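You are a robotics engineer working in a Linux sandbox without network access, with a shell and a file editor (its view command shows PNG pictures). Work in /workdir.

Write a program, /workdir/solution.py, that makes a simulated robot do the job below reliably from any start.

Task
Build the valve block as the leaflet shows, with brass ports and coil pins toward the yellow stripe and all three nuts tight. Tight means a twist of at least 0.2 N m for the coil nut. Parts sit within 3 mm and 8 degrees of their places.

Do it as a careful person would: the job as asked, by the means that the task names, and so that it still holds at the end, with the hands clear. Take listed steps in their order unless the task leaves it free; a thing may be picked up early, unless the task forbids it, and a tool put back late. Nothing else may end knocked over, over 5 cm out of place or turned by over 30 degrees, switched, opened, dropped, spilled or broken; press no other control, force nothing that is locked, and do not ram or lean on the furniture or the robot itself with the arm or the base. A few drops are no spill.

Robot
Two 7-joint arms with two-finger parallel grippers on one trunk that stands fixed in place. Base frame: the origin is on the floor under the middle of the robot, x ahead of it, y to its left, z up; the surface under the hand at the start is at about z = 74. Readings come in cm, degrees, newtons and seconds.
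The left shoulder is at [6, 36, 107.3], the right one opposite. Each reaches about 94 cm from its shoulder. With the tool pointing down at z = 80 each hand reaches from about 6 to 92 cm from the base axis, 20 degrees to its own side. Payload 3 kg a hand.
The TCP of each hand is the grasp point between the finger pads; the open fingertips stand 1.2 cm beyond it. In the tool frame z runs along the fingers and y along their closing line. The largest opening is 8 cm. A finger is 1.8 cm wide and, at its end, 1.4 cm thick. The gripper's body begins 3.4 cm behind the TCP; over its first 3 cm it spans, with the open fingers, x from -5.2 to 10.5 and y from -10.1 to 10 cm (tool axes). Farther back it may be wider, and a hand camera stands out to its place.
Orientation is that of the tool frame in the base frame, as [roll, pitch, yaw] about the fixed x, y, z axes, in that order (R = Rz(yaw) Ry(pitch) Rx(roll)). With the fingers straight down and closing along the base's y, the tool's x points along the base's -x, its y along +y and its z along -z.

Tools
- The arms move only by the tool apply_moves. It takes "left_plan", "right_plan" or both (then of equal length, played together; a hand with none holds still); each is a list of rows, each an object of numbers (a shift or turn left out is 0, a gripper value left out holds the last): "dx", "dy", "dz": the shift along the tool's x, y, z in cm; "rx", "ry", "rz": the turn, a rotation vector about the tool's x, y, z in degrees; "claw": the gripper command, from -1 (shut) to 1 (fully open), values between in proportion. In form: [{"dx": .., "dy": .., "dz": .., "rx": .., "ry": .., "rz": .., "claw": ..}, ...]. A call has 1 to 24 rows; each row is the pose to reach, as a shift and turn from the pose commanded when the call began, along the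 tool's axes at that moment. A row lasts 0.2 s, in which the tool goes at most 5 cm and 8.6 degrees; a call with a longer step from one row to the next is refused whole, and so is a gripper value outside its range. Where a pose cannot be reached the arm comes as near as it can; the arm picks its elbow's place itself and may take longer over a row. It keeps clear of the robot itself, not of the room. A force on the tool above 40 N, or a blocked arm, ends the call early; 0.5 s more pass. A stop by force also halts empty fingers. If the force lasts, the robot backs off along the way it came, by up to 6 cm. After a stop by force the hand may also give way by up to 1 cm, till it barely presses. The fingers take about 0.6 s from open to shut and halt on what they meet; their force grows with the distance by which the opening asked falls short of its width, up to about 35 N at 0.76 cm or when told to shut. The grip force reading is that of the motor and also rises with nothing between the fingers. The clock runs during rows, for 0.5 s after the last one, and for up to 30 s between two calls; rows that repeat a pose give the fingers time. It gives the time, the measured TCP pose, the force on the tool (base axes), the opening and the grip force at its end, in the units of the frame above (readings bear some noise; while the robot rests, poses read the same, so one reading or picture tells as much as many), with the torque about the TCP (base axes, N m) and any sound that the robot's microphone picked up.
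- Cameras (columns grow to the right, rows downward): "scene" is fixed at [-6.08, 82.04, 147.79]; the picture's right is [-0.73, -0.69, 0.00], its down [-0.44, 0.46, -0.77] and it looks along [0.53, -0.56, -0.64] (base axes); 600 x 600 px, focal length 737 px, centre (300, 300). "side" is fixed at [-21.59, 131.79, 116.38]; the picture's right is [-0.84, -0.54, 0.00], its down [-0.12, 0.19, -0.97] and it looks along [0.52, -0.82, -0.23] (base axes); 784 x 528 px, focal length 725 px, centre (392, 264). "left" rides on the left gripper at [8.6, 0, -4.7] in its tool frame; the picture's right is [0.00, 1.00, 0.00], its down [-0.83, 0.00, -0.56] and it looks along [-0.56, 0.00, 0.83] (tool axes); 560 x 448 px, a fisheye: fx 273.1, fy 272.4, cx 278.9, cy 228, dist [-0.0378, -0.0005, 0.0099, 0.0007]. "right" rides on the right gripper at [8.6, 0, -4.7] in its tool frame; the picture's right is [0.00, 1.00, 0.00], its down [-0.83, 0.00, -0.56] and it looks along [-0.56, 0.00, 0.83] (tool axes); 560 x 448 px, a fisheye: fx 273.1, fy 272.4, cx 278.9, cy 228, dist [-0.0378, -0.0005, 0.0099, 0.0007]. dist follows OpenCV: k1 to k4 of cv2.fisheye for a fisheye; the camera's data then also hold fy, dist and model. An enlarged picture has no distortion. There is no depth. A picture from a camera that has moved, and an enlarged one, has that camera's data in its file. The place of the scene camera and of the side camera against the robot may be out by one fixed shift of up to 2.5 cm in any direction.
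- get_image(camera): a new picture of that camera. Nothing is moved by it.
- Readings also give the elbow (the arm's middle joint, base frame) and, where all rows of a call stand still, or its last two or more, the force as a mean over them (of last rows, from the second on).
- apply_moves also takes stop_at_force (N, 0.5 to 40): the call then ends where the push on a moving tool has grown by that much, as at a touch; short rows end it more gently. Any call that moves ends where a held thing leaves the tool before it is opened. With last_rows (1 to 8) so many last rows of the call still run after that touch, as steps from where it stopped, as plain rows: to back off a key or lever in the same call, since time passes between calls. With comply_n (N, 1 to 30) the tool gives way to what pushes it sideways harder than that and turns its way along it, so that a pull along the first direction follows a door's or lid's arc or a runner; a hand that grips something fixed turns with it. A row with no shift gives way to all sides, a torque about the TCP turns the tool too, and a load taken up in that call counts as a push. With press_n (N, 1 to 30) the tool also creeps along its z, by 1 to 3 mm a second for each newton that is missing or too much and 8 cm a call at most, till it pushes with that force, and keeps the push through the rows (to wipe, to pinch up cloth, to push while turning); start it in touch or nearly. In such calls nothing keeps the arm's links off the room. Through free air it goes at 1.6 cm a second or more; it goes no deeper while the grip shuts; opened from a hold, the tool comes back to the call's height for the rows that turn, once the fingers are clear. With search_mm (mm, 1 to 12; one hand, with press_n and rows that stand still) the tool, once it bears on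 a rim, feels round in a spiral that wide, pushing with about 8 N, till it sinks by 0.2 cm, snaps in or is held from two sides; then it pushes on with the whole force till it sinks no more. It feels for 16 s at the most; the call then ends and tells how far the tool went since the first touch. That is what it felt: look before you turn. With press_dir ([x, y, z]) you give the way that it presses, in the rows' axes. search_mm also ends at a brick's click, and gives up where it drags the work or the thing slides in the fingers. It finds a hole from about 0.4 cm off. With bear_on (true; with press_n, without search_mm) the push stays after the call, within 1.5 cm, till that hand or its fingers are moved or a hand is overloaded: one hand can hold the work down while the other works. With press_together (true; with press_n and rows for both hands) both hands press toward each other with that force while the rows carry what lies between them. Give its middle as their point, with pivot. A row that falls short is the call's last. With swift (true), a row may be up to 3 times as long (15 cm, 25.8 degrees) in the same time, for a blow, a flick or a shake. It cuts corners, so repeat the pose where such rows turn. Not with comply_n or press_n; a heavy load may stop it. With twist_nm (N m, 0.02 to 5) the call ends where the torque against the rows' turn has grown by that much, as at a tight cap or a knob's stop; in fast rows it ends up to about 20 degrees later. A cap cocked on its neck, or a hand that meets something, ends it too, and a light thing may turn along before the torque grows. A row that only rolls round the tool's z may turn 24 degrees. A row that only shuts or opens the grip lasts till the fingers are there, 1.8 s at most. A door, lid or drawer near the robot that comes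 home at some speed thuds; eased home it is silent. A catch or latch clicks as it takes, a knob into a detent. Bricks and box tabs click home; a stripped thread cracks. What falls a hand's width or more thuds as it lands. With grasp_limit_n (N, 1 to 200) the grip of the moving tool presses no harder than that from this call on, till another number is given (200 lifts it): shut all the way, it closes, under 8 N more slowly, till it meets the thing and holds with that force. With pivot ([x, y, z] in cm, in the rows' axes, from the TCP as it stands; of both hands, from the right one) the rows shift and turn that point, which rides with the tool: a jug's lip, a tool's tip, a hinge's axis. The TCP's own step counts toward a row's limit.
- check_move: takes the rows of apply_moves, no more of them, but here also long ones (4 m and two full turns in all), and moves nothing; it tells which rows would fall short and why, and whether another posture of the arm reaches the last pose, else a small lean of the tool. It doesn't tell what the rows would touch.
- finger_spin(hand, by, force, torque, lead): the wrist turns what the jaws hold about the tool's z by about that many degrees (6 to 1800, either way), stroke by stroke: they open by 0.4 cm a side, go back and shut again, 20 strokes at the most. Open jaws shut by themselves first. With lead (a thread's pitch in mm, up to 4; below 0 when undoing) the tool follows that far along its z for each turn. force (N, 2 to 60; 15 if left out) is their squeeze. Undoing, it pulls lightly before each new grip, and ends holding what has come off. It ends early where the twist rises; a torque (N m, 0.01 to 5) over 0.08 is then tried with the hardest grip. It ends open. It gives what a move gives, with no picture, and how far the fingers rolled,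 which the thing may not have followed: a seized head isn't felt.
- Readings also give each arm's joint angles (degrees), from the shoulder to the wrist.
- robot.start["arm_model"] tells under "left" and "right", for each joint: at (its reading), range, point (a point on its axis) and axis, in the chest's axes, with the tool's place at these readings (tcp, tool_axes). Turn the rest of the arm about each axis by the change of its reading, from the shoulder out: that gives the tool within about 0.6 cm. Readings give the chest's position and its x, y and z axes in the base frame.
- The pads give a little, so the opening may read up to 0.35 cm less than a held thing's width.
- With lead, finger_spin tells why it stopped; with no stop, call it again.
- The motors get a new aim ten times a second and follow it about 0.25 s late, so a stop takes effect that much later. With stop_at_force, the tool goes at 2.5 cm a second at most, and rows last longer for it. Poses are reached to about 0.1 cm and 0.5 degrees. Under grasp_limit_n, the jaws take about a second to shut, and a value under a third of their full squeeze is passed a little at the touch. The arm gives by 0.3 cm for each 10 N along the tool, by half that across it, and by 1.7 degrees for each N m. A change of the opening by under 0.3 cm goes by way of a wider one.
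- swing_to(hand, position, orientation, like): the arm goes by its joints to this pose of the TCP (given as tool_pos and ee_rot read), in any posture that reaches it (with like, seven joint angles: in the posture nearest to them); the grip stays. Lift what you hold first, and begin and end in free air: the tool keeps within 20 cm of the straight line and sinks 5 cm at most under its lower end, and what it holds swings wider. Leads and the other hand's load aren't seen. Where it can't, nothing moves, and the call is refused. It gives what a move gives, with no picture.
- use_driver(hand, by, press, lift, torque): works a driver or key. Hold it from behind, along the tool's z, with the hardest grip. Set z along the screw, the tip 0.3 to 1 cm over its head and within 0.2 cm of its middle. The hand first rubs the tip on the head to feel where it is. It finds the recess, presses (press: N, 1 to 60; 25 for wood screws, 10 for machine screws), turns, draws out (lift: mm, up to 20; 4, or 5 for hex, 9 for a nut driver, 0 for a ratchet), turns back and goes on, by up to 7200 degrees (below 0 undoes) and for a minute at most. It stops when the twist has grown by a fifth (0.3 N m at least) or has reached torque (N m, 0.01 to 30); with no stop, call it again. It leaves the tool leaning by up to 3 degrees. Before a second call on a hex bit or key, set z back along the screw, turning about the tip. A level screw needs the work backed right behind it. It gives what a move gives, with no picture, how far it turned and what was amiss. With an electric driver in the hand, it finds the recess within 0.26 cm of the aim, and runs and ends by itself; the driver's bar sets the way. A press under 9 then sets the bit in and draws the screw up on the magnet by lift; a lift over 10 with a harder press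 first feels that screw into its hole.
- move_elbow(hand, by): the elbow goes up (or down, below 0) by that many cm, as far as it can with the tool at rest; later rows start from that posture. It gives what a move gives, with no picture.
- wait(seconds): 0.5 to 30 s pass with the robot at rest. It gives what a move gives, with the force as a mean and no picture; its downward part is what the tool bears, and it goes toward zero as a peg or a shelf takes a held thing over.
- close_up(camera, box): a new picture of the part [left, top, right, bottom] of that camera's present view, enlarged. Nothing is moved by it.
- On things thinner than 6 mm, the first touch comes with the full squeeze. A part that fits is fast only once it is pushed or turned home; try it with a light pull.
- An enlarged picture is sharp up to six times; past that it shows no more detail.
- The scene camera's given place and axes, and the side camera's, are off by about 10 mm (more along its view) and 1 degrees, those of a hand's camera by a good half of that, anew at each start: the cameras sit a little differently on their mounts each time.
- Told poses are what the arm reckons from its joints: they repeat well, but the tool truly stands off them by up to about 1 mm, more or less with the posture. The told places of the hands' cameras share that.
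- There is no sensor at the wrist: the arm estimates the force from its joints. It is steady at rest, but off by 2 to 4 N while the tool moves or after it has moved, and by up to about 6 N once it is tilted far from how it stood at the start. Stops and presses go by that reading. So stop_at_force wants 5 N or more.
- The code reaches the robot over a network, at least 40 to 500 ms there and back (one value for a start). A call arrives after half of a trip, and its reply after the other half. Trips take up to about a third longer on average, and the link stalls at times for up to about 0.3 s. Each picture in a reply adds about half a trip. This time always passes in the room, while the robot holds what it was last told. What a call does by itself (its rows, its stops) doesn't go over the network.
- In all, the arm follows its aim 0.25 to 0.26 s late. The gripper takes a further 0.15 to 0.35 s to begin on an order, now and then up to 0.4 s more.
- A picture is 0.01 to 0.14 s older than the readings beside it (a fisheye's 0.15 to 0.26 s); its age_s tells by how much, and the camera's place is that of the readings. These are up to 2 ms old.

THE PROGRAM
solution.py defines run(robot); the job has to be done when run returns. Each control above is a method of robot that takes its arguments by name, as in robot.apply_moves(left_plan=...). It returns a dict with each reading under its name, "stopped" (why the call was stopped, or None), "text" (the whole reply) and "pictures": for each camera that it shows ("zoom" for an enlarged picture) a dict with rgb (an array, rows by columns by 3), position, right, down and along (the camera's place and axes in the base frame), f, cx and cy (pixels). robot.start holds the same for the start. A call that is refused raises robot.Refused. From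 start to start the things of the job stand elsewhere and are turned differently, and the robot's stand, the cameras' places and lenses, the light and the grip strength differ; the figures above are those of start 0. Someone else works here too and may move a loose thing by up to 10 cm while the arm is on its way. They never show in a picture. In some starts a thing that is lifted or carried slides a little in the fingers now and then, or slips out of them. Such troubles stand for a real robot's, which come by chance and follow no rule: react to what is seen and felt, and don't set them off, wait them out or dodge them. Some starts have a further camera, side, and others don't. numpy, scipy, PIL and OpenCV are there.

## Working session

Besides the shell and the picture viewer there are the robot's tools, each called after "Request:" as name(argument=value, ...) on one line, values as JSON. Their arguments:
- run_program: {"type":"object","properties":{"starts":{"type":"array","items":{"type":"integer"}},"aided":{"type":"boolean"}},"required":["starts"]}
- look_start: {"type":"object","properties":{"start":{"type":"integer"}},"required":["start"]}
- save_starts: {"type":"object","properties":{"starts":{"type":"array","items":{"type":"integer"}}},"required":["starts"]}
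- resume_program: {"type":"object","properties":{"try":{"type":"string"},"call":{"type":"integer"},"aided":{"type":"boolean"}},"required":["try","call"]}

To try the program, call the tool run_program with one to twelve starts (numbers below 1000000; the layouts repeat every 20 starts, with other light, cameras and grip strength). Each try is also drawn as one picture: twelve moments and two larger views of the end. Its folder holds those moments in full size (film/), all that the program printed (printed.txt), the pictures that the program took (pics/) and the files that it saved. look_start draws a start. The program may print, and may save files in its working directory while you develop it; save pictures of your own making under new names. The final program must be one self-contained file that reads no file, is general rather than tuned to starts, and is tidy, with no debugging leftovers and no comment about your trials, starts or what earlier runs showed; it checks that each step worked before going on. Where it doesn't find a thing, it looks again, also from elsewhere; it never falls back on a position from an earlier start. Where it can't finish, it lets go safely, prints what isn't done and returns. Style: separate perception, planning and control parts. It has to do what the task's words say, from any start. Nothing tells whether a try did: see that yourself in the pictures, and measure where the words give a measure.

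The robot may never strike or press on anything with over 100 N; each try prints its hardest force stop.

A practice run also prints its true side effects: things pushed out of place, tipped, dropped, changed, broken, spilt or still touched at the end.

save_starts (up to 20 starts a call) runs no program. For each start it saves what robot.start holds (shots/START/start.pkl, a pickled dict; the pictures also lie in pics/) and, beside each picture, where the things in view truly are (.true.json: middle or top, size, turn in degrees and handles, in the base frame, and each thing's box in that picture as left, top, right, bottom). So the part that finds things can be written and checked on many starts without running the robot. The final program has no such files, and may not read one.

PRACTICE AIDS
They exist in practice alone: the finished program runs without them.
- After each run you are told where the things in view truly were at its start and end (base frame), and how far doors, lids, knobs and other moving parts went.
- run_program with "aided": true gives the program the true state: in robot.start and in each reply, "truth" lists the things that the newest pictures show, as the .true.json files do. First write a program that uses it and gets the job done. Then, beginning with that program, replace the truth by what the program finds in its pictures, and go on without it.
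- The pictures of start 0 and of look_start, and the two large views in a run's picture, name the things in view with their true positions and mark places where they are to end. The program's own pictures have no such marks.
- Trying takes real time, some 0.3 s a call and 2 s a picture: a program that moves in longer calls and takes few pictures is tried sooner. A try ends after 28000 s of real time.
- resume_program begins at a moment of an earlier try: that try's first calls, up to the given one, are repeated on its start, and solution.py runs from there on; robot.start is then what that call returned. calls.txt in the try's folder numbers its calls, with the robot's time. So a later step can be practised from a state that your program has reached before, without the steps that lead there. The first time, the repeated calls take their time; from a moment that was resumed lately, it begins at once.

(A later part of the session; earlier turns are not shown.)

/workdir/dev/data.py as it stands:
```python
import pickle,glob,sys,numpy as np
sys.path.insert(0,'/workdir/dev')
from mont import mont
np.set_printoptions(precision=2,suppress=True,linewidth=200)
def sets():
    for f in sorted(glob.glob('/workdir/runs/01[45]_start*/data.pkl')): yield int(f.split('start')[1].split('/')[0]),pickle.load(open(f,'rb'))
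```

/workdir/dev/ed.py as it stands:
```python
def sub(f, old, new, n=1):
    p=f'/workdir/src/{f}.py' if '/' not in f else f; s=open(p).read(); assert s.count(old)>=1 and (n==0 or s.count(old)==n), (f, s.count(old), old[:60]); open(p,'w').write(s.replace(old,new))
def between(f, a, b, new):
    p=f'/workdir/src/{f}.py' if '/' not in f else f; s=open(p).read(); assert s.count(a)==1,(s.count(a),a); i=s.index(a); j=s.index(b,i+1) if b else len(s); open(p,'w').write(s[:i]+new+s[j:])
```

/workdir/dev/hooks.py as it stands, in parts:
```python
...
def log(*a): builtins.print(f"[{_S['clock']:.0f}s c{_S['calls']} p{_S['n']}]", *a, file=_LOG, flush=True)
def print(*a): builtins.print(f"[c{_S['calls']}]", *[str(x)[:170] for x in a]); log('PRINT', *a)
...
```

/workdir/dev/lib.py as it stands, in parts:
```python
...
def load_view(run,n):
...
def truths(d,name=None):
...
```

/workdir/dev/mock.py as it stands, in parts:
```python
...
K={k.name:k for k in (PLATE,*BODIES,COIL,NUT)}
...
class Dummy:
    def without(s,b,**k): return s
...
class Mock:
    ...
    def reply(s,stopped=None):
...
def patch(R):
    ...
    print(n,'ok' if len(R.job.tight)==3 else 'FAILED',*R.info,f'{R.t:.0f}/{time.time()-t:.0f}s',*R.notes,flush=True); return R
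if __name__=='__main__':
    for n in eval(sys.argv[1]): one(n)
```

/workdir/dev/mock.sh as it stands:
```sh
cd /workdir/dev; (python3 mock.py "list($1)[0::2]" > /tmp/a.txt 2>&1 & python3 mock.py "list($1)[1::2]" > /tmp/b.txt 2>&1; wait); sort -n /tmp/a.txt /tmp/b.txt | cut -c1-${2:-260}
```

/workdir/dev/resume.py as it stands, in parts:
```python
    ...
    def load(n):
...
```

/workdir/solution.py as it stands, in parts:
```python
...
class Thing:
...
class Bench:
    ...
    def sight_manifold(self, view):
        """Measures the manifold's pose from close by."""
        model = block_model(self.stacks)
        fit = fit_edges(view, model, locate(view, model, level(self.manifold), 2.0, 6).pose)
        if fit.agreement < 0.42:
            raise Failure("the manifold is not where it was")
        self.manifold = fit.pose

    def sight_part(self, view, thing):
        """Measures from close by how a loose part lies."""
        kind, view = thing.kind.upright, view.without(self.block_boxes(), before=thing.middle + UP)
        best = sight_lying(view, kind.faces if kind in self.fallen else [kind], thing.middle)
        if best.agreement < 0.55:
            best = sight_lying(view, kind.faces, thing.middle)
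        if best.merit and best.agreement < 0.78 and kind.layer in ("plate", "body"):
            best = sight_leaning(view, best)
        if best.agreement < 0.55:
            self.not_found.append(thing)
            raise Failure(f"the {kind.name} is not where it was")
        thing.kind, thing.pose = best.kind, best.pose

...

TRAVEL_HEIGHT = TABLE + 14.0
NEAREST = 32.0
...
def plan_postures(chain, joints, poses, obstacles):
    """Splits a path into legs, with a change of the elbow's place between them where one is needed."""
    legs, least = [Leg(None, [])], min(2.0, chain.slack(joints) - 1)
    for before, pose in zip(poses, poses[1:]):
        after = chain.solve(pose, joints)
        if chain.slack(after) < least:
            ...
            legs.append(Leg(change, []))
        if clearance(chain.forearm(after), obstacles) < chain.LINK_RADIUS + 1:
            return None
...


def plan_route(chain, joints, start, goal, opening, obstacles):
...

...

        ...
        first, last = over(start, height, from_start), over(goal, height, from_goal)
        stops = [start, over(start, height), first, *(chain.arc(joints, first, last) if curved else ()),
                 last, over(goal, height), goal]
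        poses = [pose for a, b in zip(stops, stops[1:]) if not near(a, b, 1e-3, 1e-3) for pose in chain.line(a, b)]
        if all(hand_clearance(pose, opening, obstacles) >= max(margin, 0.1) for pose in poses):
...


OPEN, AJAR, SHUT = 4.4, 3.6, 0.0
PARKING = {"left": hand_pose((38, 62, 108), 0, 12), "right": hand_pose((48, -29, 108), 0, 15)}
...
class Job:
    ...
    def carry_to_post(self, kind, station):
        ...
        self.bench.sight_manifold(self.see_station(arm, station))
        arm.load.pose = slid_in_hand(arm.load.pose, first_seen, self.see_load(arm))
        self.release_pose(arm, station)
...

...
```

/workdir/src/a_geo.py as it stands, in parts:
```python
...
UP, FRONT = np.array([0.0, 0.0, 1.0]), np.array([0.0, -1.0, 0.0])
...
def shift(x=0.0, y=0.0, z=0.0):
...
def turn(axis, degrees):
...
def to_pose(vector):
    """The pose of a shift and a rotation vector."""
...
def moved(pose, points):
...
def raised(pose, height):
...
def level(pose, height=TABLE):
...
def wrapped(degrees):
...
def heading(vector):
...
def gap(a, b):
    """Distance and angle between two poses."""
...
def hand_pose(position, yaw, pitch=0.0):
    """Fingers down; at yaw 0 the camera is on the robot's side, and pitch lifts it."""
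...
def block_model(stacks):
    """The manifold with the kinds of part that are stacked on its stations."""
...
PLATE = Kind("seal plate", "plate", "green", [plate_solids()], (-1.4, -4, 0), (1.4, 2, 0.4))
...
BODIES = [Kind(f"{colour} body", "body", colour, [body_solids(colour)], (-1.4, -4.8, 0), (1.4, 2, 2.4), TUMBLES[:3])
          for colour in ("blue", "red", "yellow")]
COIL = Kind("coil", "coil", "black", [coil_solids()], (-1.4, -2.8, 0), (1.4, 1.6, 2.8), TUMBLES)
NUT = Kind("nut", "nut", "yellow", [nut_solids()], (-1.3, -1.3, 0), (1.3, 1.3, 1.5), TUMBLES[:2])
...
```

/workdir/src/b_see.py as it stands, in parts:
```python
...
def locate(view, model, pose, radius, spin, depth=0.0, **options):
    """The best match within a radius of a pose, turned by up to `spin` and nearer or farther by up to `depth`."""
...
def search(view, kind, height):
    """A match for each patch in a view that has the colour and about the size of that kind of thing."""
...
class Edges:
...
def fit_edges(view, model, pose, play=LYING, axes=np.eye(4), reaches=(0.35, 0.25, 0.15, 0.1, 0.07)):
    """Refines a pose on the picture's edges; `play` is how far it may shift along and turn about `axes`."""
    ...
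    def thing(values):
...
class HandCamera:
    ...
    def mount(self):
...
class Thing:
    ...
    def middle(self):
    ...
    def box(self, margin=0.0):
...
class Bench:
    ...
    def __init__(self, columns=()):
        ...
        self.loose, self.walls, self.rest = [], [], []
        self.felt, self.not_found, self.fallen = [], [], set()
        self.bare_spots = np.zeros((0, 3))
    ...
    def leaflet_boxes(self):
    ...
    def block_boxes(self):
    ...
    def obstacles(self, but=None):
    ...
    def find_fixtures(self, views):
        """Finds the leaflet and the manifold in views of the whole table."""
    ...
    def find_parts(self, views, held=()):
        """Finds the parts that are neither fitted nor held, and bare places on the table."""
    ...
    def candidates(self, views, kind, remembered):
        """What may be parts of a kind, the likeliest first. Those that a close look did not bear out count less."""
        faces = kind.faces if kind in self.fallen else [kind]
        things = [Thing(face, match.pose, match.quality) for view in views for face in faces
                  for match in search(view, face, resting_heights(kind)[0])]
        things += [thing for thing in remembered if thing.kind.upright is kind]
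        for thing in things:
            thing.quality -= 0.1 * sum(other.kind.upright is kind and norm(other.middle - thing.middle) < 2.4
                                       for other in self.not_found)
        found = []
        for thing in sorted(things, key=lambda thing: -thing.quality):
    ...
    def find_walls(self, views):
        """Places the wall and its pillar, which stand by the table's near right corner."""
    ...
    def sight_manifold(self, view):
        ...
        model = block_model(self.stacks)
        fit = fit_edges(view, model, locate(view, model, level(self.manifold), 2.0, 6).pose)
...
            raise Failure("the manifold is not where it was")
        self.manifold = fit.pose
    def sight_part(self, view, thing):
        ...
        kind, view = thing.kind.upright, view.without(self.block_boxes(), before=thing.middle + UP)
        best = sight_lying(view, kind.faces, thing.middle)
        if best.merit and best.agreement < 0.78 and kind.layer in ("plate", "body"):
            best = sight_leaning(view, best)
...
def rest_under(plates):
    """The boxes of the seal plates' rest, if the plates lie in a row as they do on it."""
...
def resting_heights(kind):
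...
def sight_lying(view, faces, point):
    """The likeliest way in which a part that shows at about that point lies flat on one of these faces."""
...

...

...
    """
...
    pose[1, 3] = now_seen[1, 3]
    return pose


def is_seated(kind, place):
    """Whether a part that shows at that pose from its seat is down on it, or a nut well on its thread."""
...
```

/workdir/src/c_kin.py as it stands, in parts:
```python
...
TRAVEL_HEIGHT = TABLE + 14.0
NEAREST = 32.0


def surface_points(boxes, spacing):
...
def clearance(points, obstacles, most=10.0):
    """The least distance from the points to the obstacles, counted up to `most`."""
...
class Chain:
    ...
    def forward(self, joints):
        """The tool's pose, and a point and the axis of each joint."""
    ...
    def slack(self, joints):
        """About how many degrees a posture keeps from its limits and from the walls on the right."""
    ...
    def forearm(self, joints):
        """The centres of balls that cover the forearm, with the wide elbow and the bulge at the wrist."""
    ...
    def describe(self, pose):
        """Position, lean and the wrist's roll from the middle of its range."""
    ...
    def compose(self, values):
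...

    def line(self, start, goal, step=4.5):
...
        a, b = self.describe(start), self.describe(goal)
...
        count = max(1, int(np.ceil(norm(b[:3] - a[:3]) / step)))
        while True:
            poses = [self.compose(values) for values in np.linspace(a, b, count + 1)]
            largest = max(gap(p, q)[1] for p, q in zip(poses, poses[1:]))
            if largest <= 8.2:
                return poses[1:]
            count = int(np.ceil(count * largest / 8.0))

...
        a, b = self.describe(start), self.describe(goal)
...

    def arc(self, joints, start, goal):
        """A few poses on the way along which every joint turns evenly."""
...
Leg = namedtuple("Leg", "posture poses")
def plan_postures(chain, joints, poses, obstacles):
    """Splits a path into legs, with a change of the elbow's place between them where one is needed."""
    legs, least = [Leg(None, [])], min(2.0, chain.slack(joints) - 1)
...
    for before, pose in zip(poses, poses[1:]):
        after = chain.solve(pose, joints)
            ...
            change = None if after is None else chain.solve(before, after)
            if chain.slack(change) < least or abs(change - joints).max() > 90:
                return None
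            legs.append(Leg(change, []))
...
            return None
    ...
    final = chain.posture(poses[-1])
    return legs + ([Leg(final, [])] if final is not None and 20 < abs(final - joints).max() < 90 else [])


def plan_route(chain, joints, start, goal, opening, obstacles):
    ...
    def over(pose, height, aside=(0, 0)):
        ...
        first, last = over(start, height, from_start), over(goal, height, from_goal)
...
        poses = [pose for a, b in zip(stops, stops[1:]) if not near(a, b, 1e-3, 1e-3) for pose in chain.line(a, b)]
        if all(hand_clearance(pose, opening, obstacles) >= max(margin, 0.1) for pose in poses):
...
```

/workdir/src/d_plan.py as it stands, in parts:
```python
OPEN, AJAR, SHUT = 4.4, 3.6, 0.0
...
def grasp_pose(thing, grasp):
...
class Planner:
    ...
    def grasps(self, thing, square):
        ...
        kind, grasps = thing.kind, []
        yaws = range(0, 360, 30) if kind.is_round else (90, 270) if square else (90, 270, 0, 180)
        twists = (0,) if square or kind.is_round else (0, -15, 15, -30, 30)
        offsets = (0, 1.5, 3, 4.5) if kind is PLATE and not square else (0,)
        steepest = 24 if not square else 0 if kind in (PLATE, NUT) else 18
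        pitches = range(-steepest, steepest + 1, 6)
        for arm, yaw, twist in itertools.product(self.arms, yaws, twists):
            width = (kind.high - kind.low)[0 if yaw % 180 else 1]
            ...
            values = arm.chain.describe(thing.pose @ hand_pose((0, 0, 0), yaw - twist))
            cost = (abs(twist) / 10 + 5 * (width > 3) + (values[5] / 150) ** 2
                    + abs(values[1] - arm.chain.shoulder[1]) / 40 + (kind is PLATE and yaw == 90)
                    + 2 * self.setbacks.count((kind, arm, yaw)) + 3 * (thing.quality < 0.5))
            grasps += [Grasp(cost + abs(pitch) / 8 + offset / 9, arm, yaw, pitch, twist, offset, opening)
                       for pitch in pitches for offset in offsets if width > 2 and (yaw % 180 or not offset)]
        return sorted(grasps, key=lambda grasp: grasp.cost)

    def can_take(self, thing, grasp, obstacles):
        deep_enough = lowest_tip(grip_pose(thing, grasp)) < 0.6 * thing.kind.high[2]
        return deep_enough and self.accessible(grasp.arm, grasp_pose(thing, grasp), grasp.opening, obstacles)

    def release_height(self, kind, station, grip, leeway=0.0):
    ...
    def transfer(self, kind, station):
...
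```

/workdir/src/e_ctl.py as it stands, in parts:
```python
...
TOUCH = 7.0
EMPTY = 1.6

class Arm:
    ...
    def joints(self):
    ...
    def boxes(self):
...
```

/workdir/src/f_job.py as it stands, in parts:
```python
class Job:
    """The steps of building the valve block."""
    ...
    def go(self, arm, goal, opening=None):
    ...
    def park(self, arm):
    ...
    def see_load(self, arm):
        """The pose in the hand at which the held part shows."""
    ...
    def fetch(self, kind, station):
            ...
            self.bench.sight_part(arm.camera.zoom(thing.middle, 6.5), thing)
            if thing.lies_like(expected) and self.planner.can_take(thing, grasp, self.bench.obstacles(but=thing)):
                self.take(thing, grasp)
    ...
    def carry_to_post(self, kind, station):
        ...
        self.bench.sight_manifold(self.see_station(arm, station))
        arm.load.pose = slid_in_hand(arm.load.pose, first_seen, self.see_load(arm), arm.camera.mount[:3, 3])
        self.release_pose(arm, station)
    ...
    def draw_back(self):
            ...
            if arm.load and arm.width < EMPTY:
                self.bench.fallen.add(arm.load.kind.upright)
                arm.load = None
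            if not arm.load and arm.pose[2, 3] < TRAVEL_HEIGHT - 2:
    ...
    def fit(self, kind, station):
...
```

View /tmp/m.png

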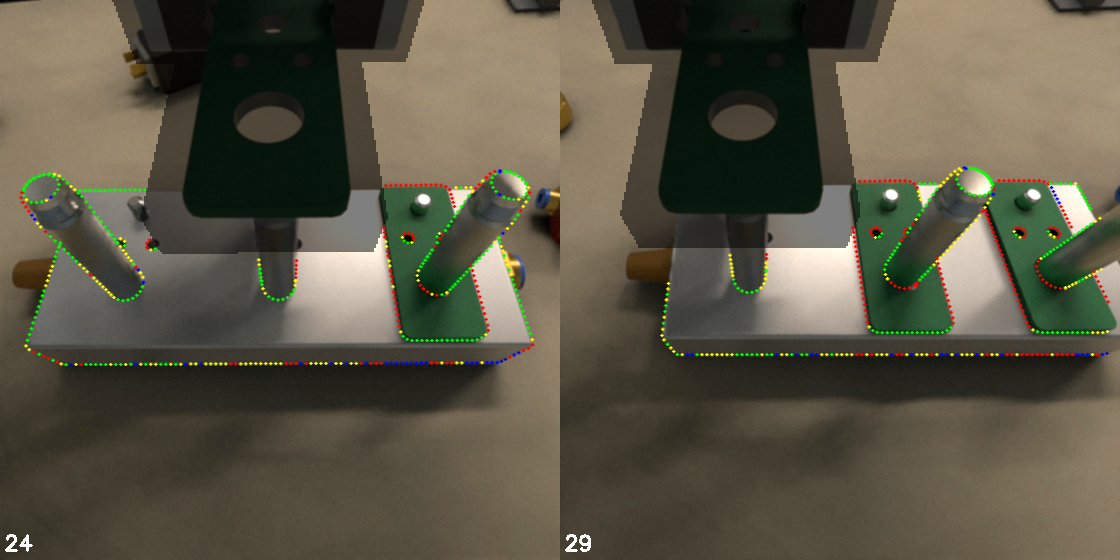

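```bash
cd /workdir/dev; cat > e1.py <<'EOF'
from ed import *
# A: shortest rotation in line, explicit way round in routes
between('c_kin', '    def line(self, start, goal, step=4.5):', '    def arc(self', '''    def line(self, start, goal, step=4.5):
        """Poses along a straight line, with the wrist rolling the shorter way."""
        a, b = self.describe(start), self.describe(goal)
        b[5] = a[5] + wrapped(b[5] - a[5])
        count = max(1, int(np.ceil(norm(b[:3] - a[:3]) / step)))
        while True:
            poses = [self.compose(values) for values in np.linspace(a, b, count + 1)]
            largest = max(gap(p, q)[1] for p, q in zip(poses, poses[1:]))
            if largest <= 8.2:
                return poses[1:]
            count = int(np.ceil(count * largest / 8.0))

    def straight(self, joints, start, goal):
        """A few poses on the straight way, with the wrist rolling the way that it is able to."""
        a, b = self.describe(start), self.describe(goal)
        roll = self.outward * (joints[6] + 45)
        a[5] = roll + wrapped(a[5] - roll)
        return [self.compose(values) for values in np.linspace(a, b, 2 + int(abs(b[5] - a[5]) / 170))[1:-1]]

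''')
sub('c_kin', '''        stops = [start, over(start, height), first, *(chain.arc(joints, first, last) if curved else ()),
                 last, over(goal, height), goal]
''', '''        across = (chain.arc if curved else chain.straight)(joints, first, last)
        stops = [start, over(start, height), first, *across, last, over(goal, height), goal]
''')
# B
sub('c_kin', '''    legs, least = [Leg(None, [])], min(2.0, chain.slack(joints) - 1)
''', '''    legs, least = [Leg(None, [])], min(2.0, chain.slack(joints) - 1)
    room = min(chain.LINK_RADIUS + 1, clearance(chain.forearm(joints), obstacles) - 0.5)
''')
sub('c_kin', 'if clearance(chain.forearm(after), obstacles) < chain.LINK_RADIUS + 1:', 'if clearance(chain.forearm(after), obstacles) < room:')
# C
between('b_see', 'def slid_in_hand(', 'def is_seated', '''def slid_in_hand(pose, first_seen, now_seen, eye):
    """A held part's pose after the slide between two sightings from that eye, all in the hand's frame.

    Across the pads the camera tells the place outright. Along its line of sight it judges poorly, so a small
    level slide is put down to that.
    """
    slide = now_seen @ inv(first_seen)
    level_axis, sight = np.cross((0, 1, 0), pose[:3, 2]), 0.5 * UP - eye
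    illusion = sight / (sight @ level_axis) * np.clip(slide[:3, 3] @ level_axis, -0.45, 0.45)
    pose = shift(*-illusion) @ slide @ pose
    pose[1, 3] = now_seen[1, 3]
    return pose


''')
sub('f_job', 'first_seen, self.see_load(arm))', 'first_seen, self.see_load(arm), arm.camera.mount[:3, 3])')
# F
sub('b_see', 'if fit.agreement < 0.42:', 'if fit.agreement < 0.36:')
# D
sub('b_see', '''        best = sight_lying(view, kind.faces if kind in self.fallen else [kind], thing.middle)
        if best.agreement < 0.55:
            best = sight_lying(view, kind.faces, thing.middle)
''', '''        best = sight_lying(view, kind.faces, thing.middle)
''')
EOF
python3 e1.py; rm e1.py
cat > /tmp/t5.py <<'EOF'
import sys; sys.path.insert(0,'/workdir/dev'); sys.argv=['x','[]']
from mock import *
R=Mock(16); R.visiting=False; R.info=[]; patch(R); job=Job(R); b=job.bench; b.find_fixtures(0); b.find_parts(0); b.find_walls(0)
for a in job.arms: a.chain.walls=b.walls
job.park(job.arms[0]); b.loose=[]; b.stacks=[[PLATE,BODIES[0],COIL,NUT] for _ in range(3)]
for q in ([114.7,84.0,-88.2,107.4,84.9,86.5,119.0],[78.2,30,-30.1,112.2,25.8,40.4,118.1]):
    a=job.arms[1]; R.q['right']=np.array(q); R.p['right']=a.chain.forward(R.q['right'])[0]; a.readings.update(R.reply()); a.aim=a.pose
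    print(a.chain.describe(a.pose).round(1),a.chain.slack(a.joints),clearance(a.chain.forearm(a.joints),b.obstacles()+job.arms[0].boxes()))
    try: job.go(a,hand_pose((48,-5,108),0,15),SHUT); print('ok',a.joints.round(),R.notes)
    except Failure as e: print(e)
EOF
python3 /tmp/t5.py
cat > t_man.py <<'EOF'
import os; os.environ['OPENBLAS_NUM_THREADS']='1'
from lib import *
cv2.setNumThreads(1); rng=np.random.default_rng(0); good=[];bad=[]
for run in sorted(glob.glob('/workdir/runs/026*'))[int(sys.argv[1])::2]:
    run=run.split('/')[-1]; L=open(f'/workdir/runs/{run}/log.txt').read().split('\n'); import re
    ns=[int(re.search(r' p(\d+)\]',l)[1])-1 for l,m in zip(L,L[1:]) if 'sight_in_hand' in l and '] lower' in m]
    for n in ns:
        v,b,d=load_view(run,n); v=v.without(d['held']); m=block_model(b.stacks); a=rng.uniform(0,6.28); r=rng.uniform(3.5,9)
        for out,p in ((good,b.manifold),(bad,shift(r*np.cos(a),r*np.sin(a))@b.manifold)):
            try: mm=locate(v,m,level(p),2.0,6); f=fit_edges(v,m,mm.pose); out.append((f.agreement,mm.quality))
            except Failure: pass
print('good',np.sort(good,0)[:5].T,'bad',np.sort(bad,0)[-5:].T,sep='\n')
EOF
(python3 t_man.py 0 > /tmp/a.txt 2>&1 & python3 t_man.py 1 > /tmp/b.txt 2>&1; wait); cat /tmp/a.txt /tmp/b.txt
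```

```text
[ 46.   10.4  88.    0.1   0.  154.3] 0.0 10.0
ok [ 108.   54. -100.  108.   53.  103.   -2.] ['LIMITr7@12', 'LIMITr3@12']
[ 46.5  11.9  88.2   4.   -0.8 179.5] 0.9000000000000057 10.0
ok [ 33.   3.   0. 112.   8.  78.  31.] ['LIMITr7@12', 'LIMITr3@12']
good
[[0.55 0.56 0.58 0.59 0.6 ]
 [0.38 0.43 0.45 0.46 0.47]]
bad
[[0.5  0.53 0.59 0.67 0.72]
 [0.32 0.32 0.33 0.35 0.41]]
good
[[0.48 0.52 0.55 0.58 0.58]
 [0.41 0.42 0.43 0.45 0.47]]
bad
[[0.56 0.61 0.69 0.71 0.75]
 [0.38 0.39 0.4  0.42 0.44]]
```

```bash
cd /workdir/dev; sed -i 's/hand_pose((48,-5,108),0,15)/hand_pose((55,-9,108),15,15)/' /tmp/t5.py; python3 /tmp/t5.py; cat > e1.py <<'EOF'
from ed import *
sub('c_kin', 'abs(change - joints).max() > 90', 'abs(change - joints).max() > WIDEST_SWING')
sub('c_kin', '''    return legs + ([Leg(final, [])] if final is not None and 20 < abs(final - joints).max() < 90 else [])
''', '''    return legs + ([Leg(final, [])] if final is not None and 20 < abs(final - joints).max() < WIDEST_SWING else [])
''')
sub('c_kin', 'NEAREST = 32.0\n', 'NEAREST = 32.0\nWIDEST_SWING = 130\n')
EOF
python3 e1.py; rm e1.py; python3 /tmp/t5.py
sed -i 's/out.append((f.agreement,mm.quality))/(good if out is good else bad if gap(f.pose,b.manifold)[0]>.6 else []).append((f.agreement,mm.quality,f.agreement+mm.quality))/; s/\[-5:\]/[-12:]/' t_man.py
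(python3 t_man.py 0 > /tmp/a.txt 2>&1 & python3 t_man.py 1 > /tmp/b.txt 2>&1; wait); cat /tmp/a.txt /tmp/b.txt
```

```text
[ 46.   10.4  88.    0.1   0.  154.3] 0.0 10.0
ok [ 93.  56. -95.  97.  51. 104. -21.] []
[ 46.5  11.9  88.2   4.   -0.8 179.5] 0.9000000000000057 10.0
ok [ 28.  11.   0. 101.   3.  83.  12.] []
[ 46.   10.4  88.    0.1   0.  154.3] 0.0 10.0
ok [ 28.  11.   0. 101.   3.  83.  12.] []
[ 46.5  11.9  88.2   4.   -0.8 179.5] 0.9000000000000057 10.0
ok [ 28.  11.   0. 101.   3.  83.  12.] []
good
[[0.55 0.56 0.58 0.59 0.6 ]
 [0.38 0.43 0.45 0.46 0.47]
 [1.02 1.12 1.15 1.15 1.16]]
bad
[[0.21 0.21 0.28 0.3  0.33 0.41 0.41 0.43 0.5  0.53 0.59 0.67]
 [0.18 0.19 0.2  0.2  0.22 0.24 0.25 0.29 0.32 0.32 0.33 0.35]
 [0.46 0.46 0.52 0.53 0.57 0.61 0.61 0.65 0.67 0.69 0.73 0.96]]
good
[[0.48 0.52 0.55 0.58 0.58]
 [0.41 0.42 0.43 0.45 0.47]
 [0.89 1.03 1.12 1.13 1.14]]
bad
[[0.16 0.16 0.17 0.2  0.2  0.34 0.36 0.41 0.45 0.47 0.56 0.69]
 [0.04 0.05 0.07 0.11 0.19 0.25 0.26 0.28 0.3  0.31 0.37 0.44]
 [0.21 0.35 0.4  0.4  0.51 0.52 0.53 0.59 0.6  0.7  0.75 1.06]]
```

```bash
cd /workdir; ls runs/026_start76 | grep -v '^v[0-9]'; cp solution.py /tmp/old026.py; cat > /tmp/t6.py <<'EOF'
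import sys; sys.path.insert(0,'/workdir/dev'); old=sys.argv[1]=='old'; sys.argv=['x','[]']
import mock
from mock import *
if old:
    s=open('/tmp/old026.py').read(); exec(s[s.index('TRAVEL_HEIGHT = '):s.index('OPEN, AJAR, SHUT =')],mock.__dict__)
d=pickle.load(open('/workdir/runs/026_start76/v72.pkl','rb'))
R=Mock(16); R.visiting=False; R.info=[]; patch(R); job=Job(R); b=job.bench; b.find_fixtures(0); b.find_parts(0); b.find_walls(0)
for a in job.arms: a.chain.walls=b.walls
job.park(job.arms[0]); b.loose=[Thing(K[k],p) for k,p in d['loose']]; b.stacks=[[K[n] for n in s] for s in d['stacks']]; b.manifold=d['manifold']; b.leaflet=d['leaflet']
for goal in (hand_pose((55,-9,108),15,15),hand_pose((43,-1,108),-15,15),hand_pose((48,-5,108),0,15)):
    a=job.arms[1]; R.q['right']=np.array([114.7,84.0,-88.2,107.4,84.9,86.5,119.0]); R.w['right']=3.6; R.p['right']=hand_pose((46.05,10.37,88.04),68.5-180); a.readings.update(R.reply()); a.aim=a.pose
    print(a.chain.describe(a.pose).round(1),a.chain.slack(a.joints),gap(a.chain.forward(a.joints)[0],a.pose))
    try: job.go(a,goal,SHUT); print('ok',a.joints.round(),R.notes)
    except Failure as e: print(e)
EOF
python3 /tmp/t6.py old; python3 /tmp/t6.py new; python3 dev/fc.py 026_start76 left 317 319
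```

```text
calls.txt
film
film.png
full.txt
log.txt
pics
printed.txt
solution.py
[ 46.   10.4  88.   -0.   -0.  154.3] 0.0 (np.float64(0.07414739393822223), np.float64(0.12273265224718306))
no clear way for the arm
[ 46.   10.4  88.   -0.   -0.  154.3] 0.0 (np.float64(0.07414739393822223), np.float64(0.12273265224718306))
no clear way for the arm
[ 46.   10.4  88.   -0.   -0.  154.3] 0.0 (np.float64(0.07414739393822223), np.float64(0.12273265224718306))
no clear way for the arm
[ 46.   10.4  88.   -0.   -0.  154.3] 0.0 (np.float64(0.07414739393822223), np.float64(0.12273265224718306))
ok [ 28.  11.   0. 101.   3.  83.  12.] []
[ 46.   10.4  88.   -0.   -0.  154.3] 0.0 (np.float64(0.07414739393822223), np.float64(0.12273265224718306))
ok [ 40.  -2.  -1. 118.  13.  73.  49.] ['LIMITr3@10']
[ 46.   10.4  88.   -0.   -0.  154.3] 0.0 (np.float64(0.07414739393822223), np.float64(0.12273265224718306))
ok [ 33.   2.   0. 112.   8.  78.  31.] ['LIMITr3@10']
317right:(5,dz:-3.71,) [37.96,62.0,108.04] [180.0,-11.8,179.9] [-0.8,-0.3,0.6] [-0.03,-0.07,0.11] 3.59 0.0 [-35.2,-18.2,-0.8,135.2,-7.5,72.8,-33.2]
318move_elbowhand:left,by:30 [37.96,62.0,108.04] [180.0,-11.8,179.9] [-0.8,-0.3,0.7] [-0.01,-0.06,0.09] 3.59 0.0 [-35.2,-18.2,-0.8,135.2,-7.5,72.8,-33.2] left hand out of reach, approached as far as the arm can: row 1
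319move_elbowhand:right,by:30 [37.96,62.0,108.04] [180.0,-11.8,179.9] [-1.0,-0.5,0.6] [0.03,-0.11,0.09] 3.59 0.1 [-35.2,-18.2,-0.8,135.2,-7.5,72.8,-33.2]
```

```bash
cd /workdir/dev; cat > e1.py <<'EOF'
from ed import *
sub('b_see', '''        fit = fit_edges(view, model, locate(view, model, level(self.manifold), 2.0, 6).pose)
        if fit.agreement < 0.36:
''', '''        match = locate(view, model, level(self.manifold), 2.0, 6)
        fit = fit_edges(view, model, match.pose)
        if fit.agreement + match.quality < 0.8:
''')
EOF
python3 e1.py; rm e1.py
cat > t_wide.py <<'EOF'
import os; os.environ['OPENBLAS_NUM_THREADS']='1'
from lib import *
import re
cv2.setNumThreads(1)
N={'plate':'seal plate','body':'valve body','coil':'solenoid coil','nut':'coil nut'}
items=[(f.split('/')[-2],int(re.search(r' p(\d+)\]',l)[1])) for f in sorted(glob.glob('/workdir/runs/02[046]*/log.txt')) for l in open(f) if '] find_parts' in l]
for run,n in items[int(sys.argv[1])::2]:
    if n<17 and run[:3]!='024' or n<6: continue
    V=[load_view(run,i) for i in range(n-5,n+1)]; b=V[-1][1]
    T={tuple(t['centre']):t for _,_,d in V for t in truths(d) if t['name'] in N.values() and t['tilt']>8 and t['centre'][2]>70}
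    if not T: continue
    known=b.leaflet_boxes()+[i._replace(radius=.3) for i in b.block_boxes()]; views=[v.without(d['other']+known) for v,_,d in V]
    for c,t in T.items():
        out=[]
        for kind in [k for k in K.values() if N[k.layer]==t['name']]:
            F=b.candidates(views,kind,[]); 
            if any(norm(f.middle-c)<2.5 for f in F) or kind.layer!='body': out+=[f"{f.quality:.2f}"+(f'*{norm((f.middle-c)[:2]):.1f}' if norm(f.middle-c)<2.5 else '' if any(norm(f.middle-u['centre'])<2 for _,_,d in V for u in truths(d) if 'centre' in u) else 'F') for f in F[:6]]
        print(run,n,t['name'],t['tilt'],*out,flush=True)
EOF
(python3 t_wide.py 0 > /tmp/a.txt 2>&1 & python3 t_wide.py 1 > /tmp/b.txt 2>&1; wait); sort /tmp/a.txt /tmp/b.txt
```

```text
020_start43 34 seal plate 180 0.69*0.3
020_start43 42 seal plate 180 0.67*0.3
020_start43 50 seal plate 180 0.69*0.1
020_start43 58 seal plate 180 0.69*0.2
020_start43 66 seal plate 180 0.68*0.3
020_start43 74 seal plate 180 0.70*0.2
020_start43 82 seal plate 180 0.68*0.4
024_start48 107 coil nut 180 0.83 0.74 0.67*0.4 0.55 0.47
024_start48 107 seal plate 13 0.74 0.73 0.66*0.2
024_start48 107 solenoid coil 180 0.63 0.53*0.5 0.53F 0.47F 0.35F
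024_start48 107 valve body 90 0.49*0.6
024_start48 114 coil nut 180 0.85 0.77 0.67*0.1 0.56
024_start48 114 seal plate 13 0.74 0.73 0.68*0.1
024_start48 114 solenoid coil 180 0.67 0.57F 0.54F 0.49*0.5
024_start48 114 valve body 90 0.45*0.3
024_start48 123 coil nut 180 0.96 0.81 0.76*0.2 0.57
024_start48 123 seal plate 13 0.76 0.76 0.64*0.3
024_start48 123 solenoid coil 180 0.70 0.60F 0.51F 0.45*0.2
024_start48 123 valve body 90 0.48*0.5
024_start48 135 coil nut 90 0.83 0.75 0.66*0.2 0.55 0.47
024_start48 135 seal plate 13 0.74 0.71 0.67*0.3
024_start48 135 solenoid coil 180 0.64 0.52*0.5 0.52F 0.47F 0.33F
024_start48 135 valve body 90 0.49*0.5
024_start48 14 valve body 180 0.63*0.6
024_start48 149 coil nut 90 0.85 0.77 0.67*0.3 0.54 0.47
024_start48 149 seal plate 13 0.75 0.74 0.69*0.2
024_start48 149 solenoid coil 180 0.68 0.58F 0.54F 0.48*0.5
024_start48 149 valve body 90 0.45*0.8
024_start48 163 coil nut 90 0.95 0.83 0.59*0.4 0.59
024_start48 163 seal plate 13 0.76 0.76 0.65*0.3
024_start48 163 solenoid coil 180 0.69 0.61F 0.50F 0.47*0.5
024_start48 163 valve body 90 0.47*0.2
024_start48 180 coil nut 180 0.82 0.74 0.66*0.5 0.56 0.45
024_start48 180 seal plate 13 0.75 0.72 0.65*0.3
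024_start48 180 solenoid coil 180 0.67 0.56*0.5 0.52F 0.48F 0.36F
024_start48 180 valve body 90 0.51*0.5
024_start48 193 coil nut 90 0.86 0.76 0.58*0.3 0.56
024_start48 193 seal plate 13 0.75 0.75 0.68*0.1
024_start48 193 solenoid coil 180 0.68 0.56F 0.56F 0.48*0.5
024_start48 193 valve body 90 0.47*0.7
024_start48 201 coil nut 90 0.95 0.81 0.57 0.47*0.1
024_start48 201 seal plate 13 0.74 0.69 0.67*0.3
024_start48 201 seal plate 25 0.74 0.69*0.3 0.67
024_start48 201 solenoid coil 180 0.70 0.50F 0.48*0.6 0.42F
024_start48 201 valve body 90 0.46*0.3
024_start48 213 coil nut 90 0.85 0.75 0.64*0.3 0.56 0.48
024_start48 213 seal plate 13 0.72 0.67 0.65*0.3
024_start48 213 solenoid coil 180 0.64 0.59*0.5 0.50F 0.40F
024_start48 213 valve body 90 0.50*0.5
024_start48 223 coil nut 90 0.85 0.76 0.56 0.53*0.5
024_start48 223 seal plate 12 0.73 0.70 0.69*0.3
024_start48 223 solenoid coil 180 0.66 0.53F 0.50*0.5 0.43F
024_start48 223 valve body 90 0.46*0.4
024_start48 232 coil nut 90 0.96 0.82 0.57 0.49*0.2
024_start48 232 seal plate 12 0.66*0.3 0.62 0.62
024_start48 232 seal plate 42 0.66 0.62*0.3 0.62
024_start48 232 solenoid coil 180 0.71 0.49*0.4 0.41F
024_start48 232 valve body 90 0.47*0.3
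024_start48 35 valve body 180 0.64*0.4
024_start48 48 seal plate 14 0.73 0.72 0.64*0.3
024_start48 48 valve body 90 0.58*0.6
024_start48 60 seal plate 13 0.75 0.75 0.69*0.1
024_start48 60 valve body 90 0.47*0.6
024_start48 68 seal plate 13 0.76 0.76 0.66*0.3
024_start48 68 solenoid coil 15 0.72 0.69 0.59F 0.50F
024_start48 68 solenoid coil 15 0.72 0.69 0.59F 0.50F
024_start48 68 solenoid coil 15 0.72 0.69 0.59F 0.50F
024_start48 68 valve body 90 0.47*0.4
024_start48 76 seal plate 13 0.73 0.71 0.66*0.3
024_start48 76 solenoid coil 180 0.68 0.64 0.52F 0.48F 0.46*0.8 0.34F
024_start48 76 valve body 90 0.49*0.6
024_start48 90 seal plate 13 0.74 0.74 0.68*0.1
024_start48 90 valve body 90 0.48*0.6
024_start48 99 seal plate 13 0.77 0.74 0.68*0.2
024_start48 99 solenoid coil 180 0.69 0.61F 0.52F 0.45*0.7
024_start48 99 valve body 90 0.50*0.3
026_start43 39 valve body 90 0.41*0.2
026_start61 24 seal plate 19 0.76 0.72 0.66*0.1
026_start69 119 coil nut 180
026_start69 127 coil nut 180
026_start69 135 coil nut 180
026_start69 143 coil nut 180
026_start69 151 coil nut 180
026_start69 159 coil nut 180
026_start69 35 seal plate 15
026_start69 35 seal plate 15
026_start69 35 seal plate 15
026_start69 89 coil nut 180 0.89 0.72*0.1 0.67
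026_start72 48 valve body 90 0.45*0.3
026_start74 106 coil nut 180 0.88*0.3
026_start74 115 coil nut 180 0.74*0.1
026_start74 122 coil nut 180 0.67*0.5
026_start74 129 coil nut 180 0.67*0.3
026_start74 136 coil nut 180 0.78*0.2
026_start74 143 coil nut 180 0.67*0.6
```

```bash
cd /workdir/dev; cat > e1.py <<'EOF'
from ed import *
sub('b_see', '''        faces = kind.faces if kind in self.fallen else [kind]
        things = [Thing(face, match.pose, match.quality) for view in views for face in faces
                  for match in search(view, face, resting_heights(kind)[0])]
''', '''        things = [Thing(kind, match.pose, match.quality) for view in views
                  for match in search(view, kind, resting_heights(kind)[0])]
''')
sub('b_see', 'self.felt, self.not_found, self.fallen = [], [], set()', 'self.felt, self.not_found = [], []')
sub('f_job', '''                self.bench.fallen.add(arm.load.kind.upright)
''', '')
EOF
python3 e1.py; rm e1.py; grep -n fallen ../src/*.py
cat > /tmp/t7.py <<'EOF'
import sys; sys.path.insert(0,'/workdir/dev')
from lib import *
b0=load_view('020_start48',17)[1]; rest=rest_under([t for t in b0.loose if t.kind is PLATE]); print(rest[-1].pose[:3,3])
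for n in (76,114,123):
    V=[load_view('024',i) for i in range(n-5,n+1)]; b=V[-1][1]
    known=b.leaflet_boxes()+[i._replace(radius=.3) for i in b.block_boxes()]+rest+[t.box(.2) for t in b.loose if t.kind.layer in('plate','body')]; views=[v.without(d['other']+known) for v,_,d in V]
    print([(f.middle[:2],round(float(f.quality),2)) for f in b.candidates(views,COIL,[])],{tuple(t['centre']) for _,_,d in V for t in truths(d,'solenoid coil')})
EOF
python3 /tmp/t7.py
cat > t_drop.py <<'EOF'
import sys; A=sys.argv[1:]; sys.argv=['x','[]']
from mock import *
def setup(n,layer,station):
    R=Mock(n); R.visiting=False; R.info=[]; patch(R); job=Job(R); b=job.bench; b.find_fixtures(0); b.find_parts(0); b.find_walls(0)
    for a in job.arms: a.chain.walls=b.walls
    order=[[PLATE]*3,BODIES,[COIL]*3,[NUT]*3]
    for i in range(3*layer+station):
        k=order[i//3][i%3]; b.stacks[i%3].append(k); b.loose.remove(next(t for t in b.loose if t.kind is k))
    return R,job,order[layer][station]
def case(i):
    r=np.random.default_rng(i); layer=[0,1,2,3,3,3][i//2%6]; st=2 if layer!=1 else r.integers(3); R,job,kind=setup(int(r.integers(20)),layer,st); b=job.bench
    t=next(t for t in b.loose if t.kind is kind); face=kind.faces[r.integers(len(kind.faces))]
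    solid=[o._replace(radius=0) for o in b.leaflet_boxes()]+b.block_boxes()+(b.rest if layer else b.rest[:3])+[x.box() for x in b.loose if x is not t]
    while True:
        a=r.uniform(0,6.28); d=r.uniform(0,30 if kind is NUT else 5); yaw=r.uniform(0,360); p=None; hit=False
        for s in np.arange(0,d,.3):
            q=level(shift(*t.middle+s*np.array([np.cos(a),np.sin(a),0]))@turn('z',yaw)@shift(*-face.middle))
            if clearance(surface_points([Thing(face,q).box(-.2*(kind is NUT))],.4),solid)<=0:
                if p is not None: hit=True; break
            else: p=q
        if p is not None and hit: p=shift(*-r.uniform(0,3 if kind is NUT else .5)*np.array([np.cos(a),np.sin(a),0]))@p
        if p is not None and (p-R.L['corner'])[:2,3].min()>1 and p[0,3]<R.L['corner'][0,3]+70: break
    if kind is PLATE and clearance(surface_points([Thing(face,p).box()],.4),b.rest)<=0: p=raised(p,.4)
    t.kind,t.pose=face,p; return job,t,st
if __name__=='__main__':
  for i in eval(A[0]):
    job,t,st=case(i); b=job.bench; t0=time.time(); P=surface_points([t.box()],.4); k=t.kind.upright
    try: pl=job.planner.transfer(k,st); res='ok'
    except Failure as e: res='FAIL'
    if res!='ok' or time.time()-t0>25: print(i,res,k.layer,k.faces.index(t.kind),t.middle[:2].round(),'man %.1f leaf %.1f rest %.1f parts %.1f'%(clearance(P,b.block_boxes()),clearance(P,b.leaflet_boxes())+1,clearance(P,b.rest),clearance(P,[x.box() for x in b.loose if x is not t])),moved(inv(b.manifold),t.middle)[:2].round(1),round(heading((inv(b.manifold)@t.pose)[:3,0])),f'{time.time()-t0:.0f}s',flush=True)
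EOF
cat > drop.sh <<'EOF'
cd /workdir/dev; (python3 t_drop.py "list($1)[0::2]" > /tmp/a.txt 2>&1 & python3 t_drop.py "list($1)[1::2]" > /tmp/b.txt 2>&1; wait); sort -k3,4 /tmp/a.txt /tmp/b.txt | cut -c1-160
EOF
time sh drop.sh 'range(480)'
```

```text
[43.3  40.72 74.1 ]
[(array([ 58.03, -10.46]), 0.68), (array([67.64, -2.72]), 0.64), (array([ 41.93, -10.73]), 0.46)] {(57.7, -10.7, 75.4), (68.0, -1.9, 75.4), (42.1, -9.9, 75.4)}
[(array([67.56, -2.75]), 0.67), (array([ 55.74, -30.81]), 0.49)] {(68.0, -1.9, 75.4), (55.7, -31.3, 75.4), (77.8, 22.9, 1.4)}
[(array([67.71, -2.69]), 0.7), (array([ 55.58, -31.08]), 0.45)] {(68.0, -1.9, 75.4), (55.7, -31.3, 75.4), (77.8, 22.9, 1.4)}
11 FAIL nut 0 [57. 18.] man 0.2 leaf 11.0 rest 10.0 parts 10.0 [-3.8 -4.9] 13 0s
116 FAIL nut 0 [40.  4.] man 1.3 leaf 11.0 rest 10.0 parts 10.0 [-5.3  5.8] -88 0s
142 FAIL nut 0 [74. -7.] man 10.0 leaf 2.5 rest 10.0 parts 10.0 [-26.1  16.5] 162 0s
162 FAIL nut 0 [ 36. -14.] man 0.0 leaf 11.0 rest 10.0 parts 10.0 [10.   3.8] 67 0s
309 FAIL nut 0 [91. -6.] man 10.0 leaf 8.4 rest 10.0 parts 10.0 [ 3.6 43.3] -42 0s
311 FAIL nut 0 [48. 17.] man 0.1 leaf 11.0 rest 10.0 parts 10.0 [-7.1 -4.6] 86 0s
323 FAIL nut 0 [86. -9.] man 10.0 leaf 4.6 rest 10.0 parts 10.0 [38.2 23.6] -85 0s
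406 FAIL nut 0 [ 97. -10.] man 10.0 leaf 5.2 rest 10.0 parts 10.0 [44.6 32.3] -127 0s
131 FAIL nut 1 [ 29. -45.] man 10.0 leaf 11.0 rest 10.0 parts 10.0 [ 41.9 -13.8] 153 1s
177 FAIL nut 1 [67.  7.] man 0.7 leaf 11.0 rest 10.0 parts 10.0 [-0.9 -5.4] 101 0s
189 FAIL nut 1 [86. -2.] man 10.0 leaf 0.2 rest 10.0 parts 10.0 [46.5  0.5] -46 0s
237 FAIL nut 1 [66. -0.] man 8.5 leaf 0.6 rest 10.0 parts 10.0 [-19.6   2.3] 137 0s
259 FAIL nut 1 [40.  1.] man 0.2 leaf 11.0 rest 10.0 parts 10.0 [-8.3  4.7] -169 0s
282 FAIL nut 1 [66.  7.] man 5.5 leaf 0.0 rest 10.0 parts 10.0 [-15.7  -3.6] 109 0s
284 FAIL nut 1 [43. 10.] man 0.9 leaf 11.0 rest 10.0 parts 10.0 [1.1 5.5] -97 0s
321 FAIL nut 1 [ 91. -18.] man 10.0 leaf 11.0 rest 10.0 parts 10.0 [ 56.4 -12.7] -83 0s
67 FAIL nut 1 [65.  1.] man 7.0 leaf 1.2 rest 10.0 parts 10.0 [-18.2   1.5] -40 0s
81 FAIL nut 1 [41. 13.] man 1.0 leaf 11.0 rest 10.0 parts 10.0 [ 3.1 -5.8] -101 0s
10 FAIL nut 2 [65. 13.] man 4.9 leaf 0.2 rest 10.0 parts 10.0 [-11.7  -8.6] -93 0s
174 FAIL nut 2 [ 93. -34.] man 10.0 leaf 11.0 rest 10.0 parts 10.0 [ 62.3 -27.8] 164 0s
201 FAIL nut 2 [51.  5.] man 0.0 leaf 11.0 rest 10.0 parts 10.0 [ 0.8 -4.5] 137 0s
21 FAIL nut 2 [48. 15.] man 0.3 leaf 11.0 rest 10.0 parts 10.0 [-4.5 -5.1] -27 0s
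210 FAIL nut 2 [49.  6.] man 1.0 leaf 11.0 rest 10.0 parts 10.0 [-1.3 -5.7] -166 0s
215 FAIL nut 2 [79.  1.] man 10.0 leaf 1.4 rest 10.0 parts 10.0 [15.6 19.9] 38 0s
229 FAIL plate 0 [44. 23.] man 10.0 leaf 11.0 rest 0.2 parts 2.5 [-21.8 -16. ] 139 0s
336 FAIL plate 0 [40. 37.] man 10.0 leaf 11.0 rest 0.2 parts 9.2 [-8.1 25.9] 35 0s
372 FAIL plate 0 [47. 31.] man 10.0 leaf 11.0 rest 0.0 parts 0.5 [-29.3  -3.7] 109 0s
396 FAIL plate 0 [55. 31.] man 10.0 leaf 11.0 rest 0.0 parts 9.4 [14.9 26.7] 22 0s
real	1m42.729s
user	3m3.553s
sys	0m1.443s
```

```bash
cd /workdir/dev; cat > e1.py <<'EOF'
from ed import *
sub('d_plan', '''        yaws = range(0, 360, 30) if kind.is_round else (90, 270) if square else (90, 270, 0, 180)
''', '''        yaws = range(0, 360, 30 if square else 10) if kind.is_round else (90, 270) if square else (90, 270, 0, 180)
''')
sub('d_plan', '''        steepest = 24 if not square else 0 if kind in (PLATE, NUT) else 18
        pitches = range(-steepest, steepest + 1, 6)
''', '''        pitches = range(-24, 49, 6) if not square else (0,) if kind in (PLATE, NUT) else range(-18, 19, 6)
''')
sub('d_plan', '''            cost = (abs(twist) / 10 + 5 * (width > 3) + (values[5] / 150) ** 2
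''', '''            cost = (abs(twist) / 10 + 5 * (not 2 < width < 3) + (values[5] / 150) ** 2
''')
sub('d_plan', 'for offset in offsets if width > 2 and (yaw % 180 or not offset)]', 'for offset in offsets if yaw % 180 or not offset]')
sub('d_plan', '''    def can_take(self, thing, grasp, obstacles):
''', '''    def can_take(self, thing, grasp, obstacles, margin=0.4):
''')
sub('d_plan', 'grasp_pose(thing, grasp), grasp.opening, obstacles)\n', 'grasp_pose(thing, grasp), grasp.opening, obstacles, margin)\n')
sub('d_plan', '''        for thing in things:
            obstacles = self.bench.obstacles(but=thing)
            possible = (grasp for grasp in self.grasps(thing, square=False) if self.can_take(thing, grasp, obstacles))
''', '''        for margin, thing in itertools.product((0.4, 0.1), things):
            obstacles, grasps = self.bench.obstacles(but=thing), self.grasps(thing, square=False)
            possible = (grasp for grasp in grasps if self.can_take(thing, grasp, obstacles, margin))
''')
sub('f_job', 'self.planner.can_take(thing, grasp, self.bench.obstacles(but=thing)):', 'self.planner.can_take(thing, grasp, self.bench.obstacles(but=thing), 0.0):')
sub('e_ctl', 'EMPTY = 1.6', 'EMPTY = 1.25')
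EOF
python3 e1.py; rm e1.py; time sh drop.sh '[11,116,142,162,309,311,323,406,131,177,189,237,259,282,284,321,67,81,10,174,201,21,210,215,229,336,372,396]'
```

```text
11 FAIL nut 0 [57. 18.] man 0.2 leaf 11.0 rest 10.0 parts 10.0 [-3.8 -4.9] 13 1s
309 FAIL nut 0 [91. -6.] man 10.0 leaf 8.4 rest 10.0 parts 10.0 [ 3.6 43.3] -42 2s
406 FAIL nut 0 [ 97. -10.] man 10.0 leaf 5.2 rest 10.0 parts 10.0 [44.6 32.3] -127 1s
189 FAIL nut 1 [86. -2.] man 10.0 leaf 0.2 rest 10.0 parts 10.0 [46.5  0.5] -46 1s
282 FAIL nut 1 [66.  7.] man 5.5 leaf 0.0 rest 10.0 parts 10.0 [-15.7  -3.6] 109 1s
10 FAIL nut 2 [65. 13.] man 4.9 leaf 0.2 rest 10.0 parts 10.0 [-11.7  -8.6] -93 0s
201 FAIL nut 2 [51.  5.] man 0.0 leaf 11.0 rest 10.0 parts 10.0 [ 0.8 -4.5] 137 0s
21 FAIL nut 2 [48. 15.] man 0.3 leaf 11.0 rest 10.0 parts 10.0 [-4.5 -5.1] -27 0s
real	0m16.078s
user	0m26.700s
sys	0m0.487s
```

```bash
cd /workdir/dev; cat > t_first.py <<'EOF'
from lib import *
import re
R={}
for f in sorted(sum([glob.glob(f'/workdir/runs/{r}*/log.txt') for r in sys.argv[1:]],[])):
    first=False
    for l in open(f):
        if '] take ' in l: first=True
        if 'sight_in_hand ->' in l and first:
            first=False; n=int(re.search(r' p(\d+)\]',l)[1]); d=pickle.load(open(f[:-7]+f'v{n}.pkl','rb')); p=to_pose(np.array(l.split('-> [')[1].strip('] \n').split(),float))
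            R.setdefault(d['load'][0][-4:],[]).append(gap(p,d['load'][1]))
for k,v in R.items(): print(k,len(v),*np.sort(v,0)[-6:].T)
EOF
python3 t_first.py 020 026
```

```text
late 56 [0.17 0.18 0.22 0.22 0.23 0.25] [0.52 0.57 0.65 0.66 0.7  0.7 ]
body 58 [0.11 0.11 0.12 0.12 0.12 0.16] [0.6  0.63 1.21 1.6  1.8  1.84]
coil 52 [0.1  0.11 0.11 0.11 0.12 0.14] [0.45 0.48 0.48 0.68 0.7  0.71]
nut 53 [0.33 0.35 0.35 0.35 0.38 0.65] [1.48 1.57 1.62 2.04 2.12 7.89]
```

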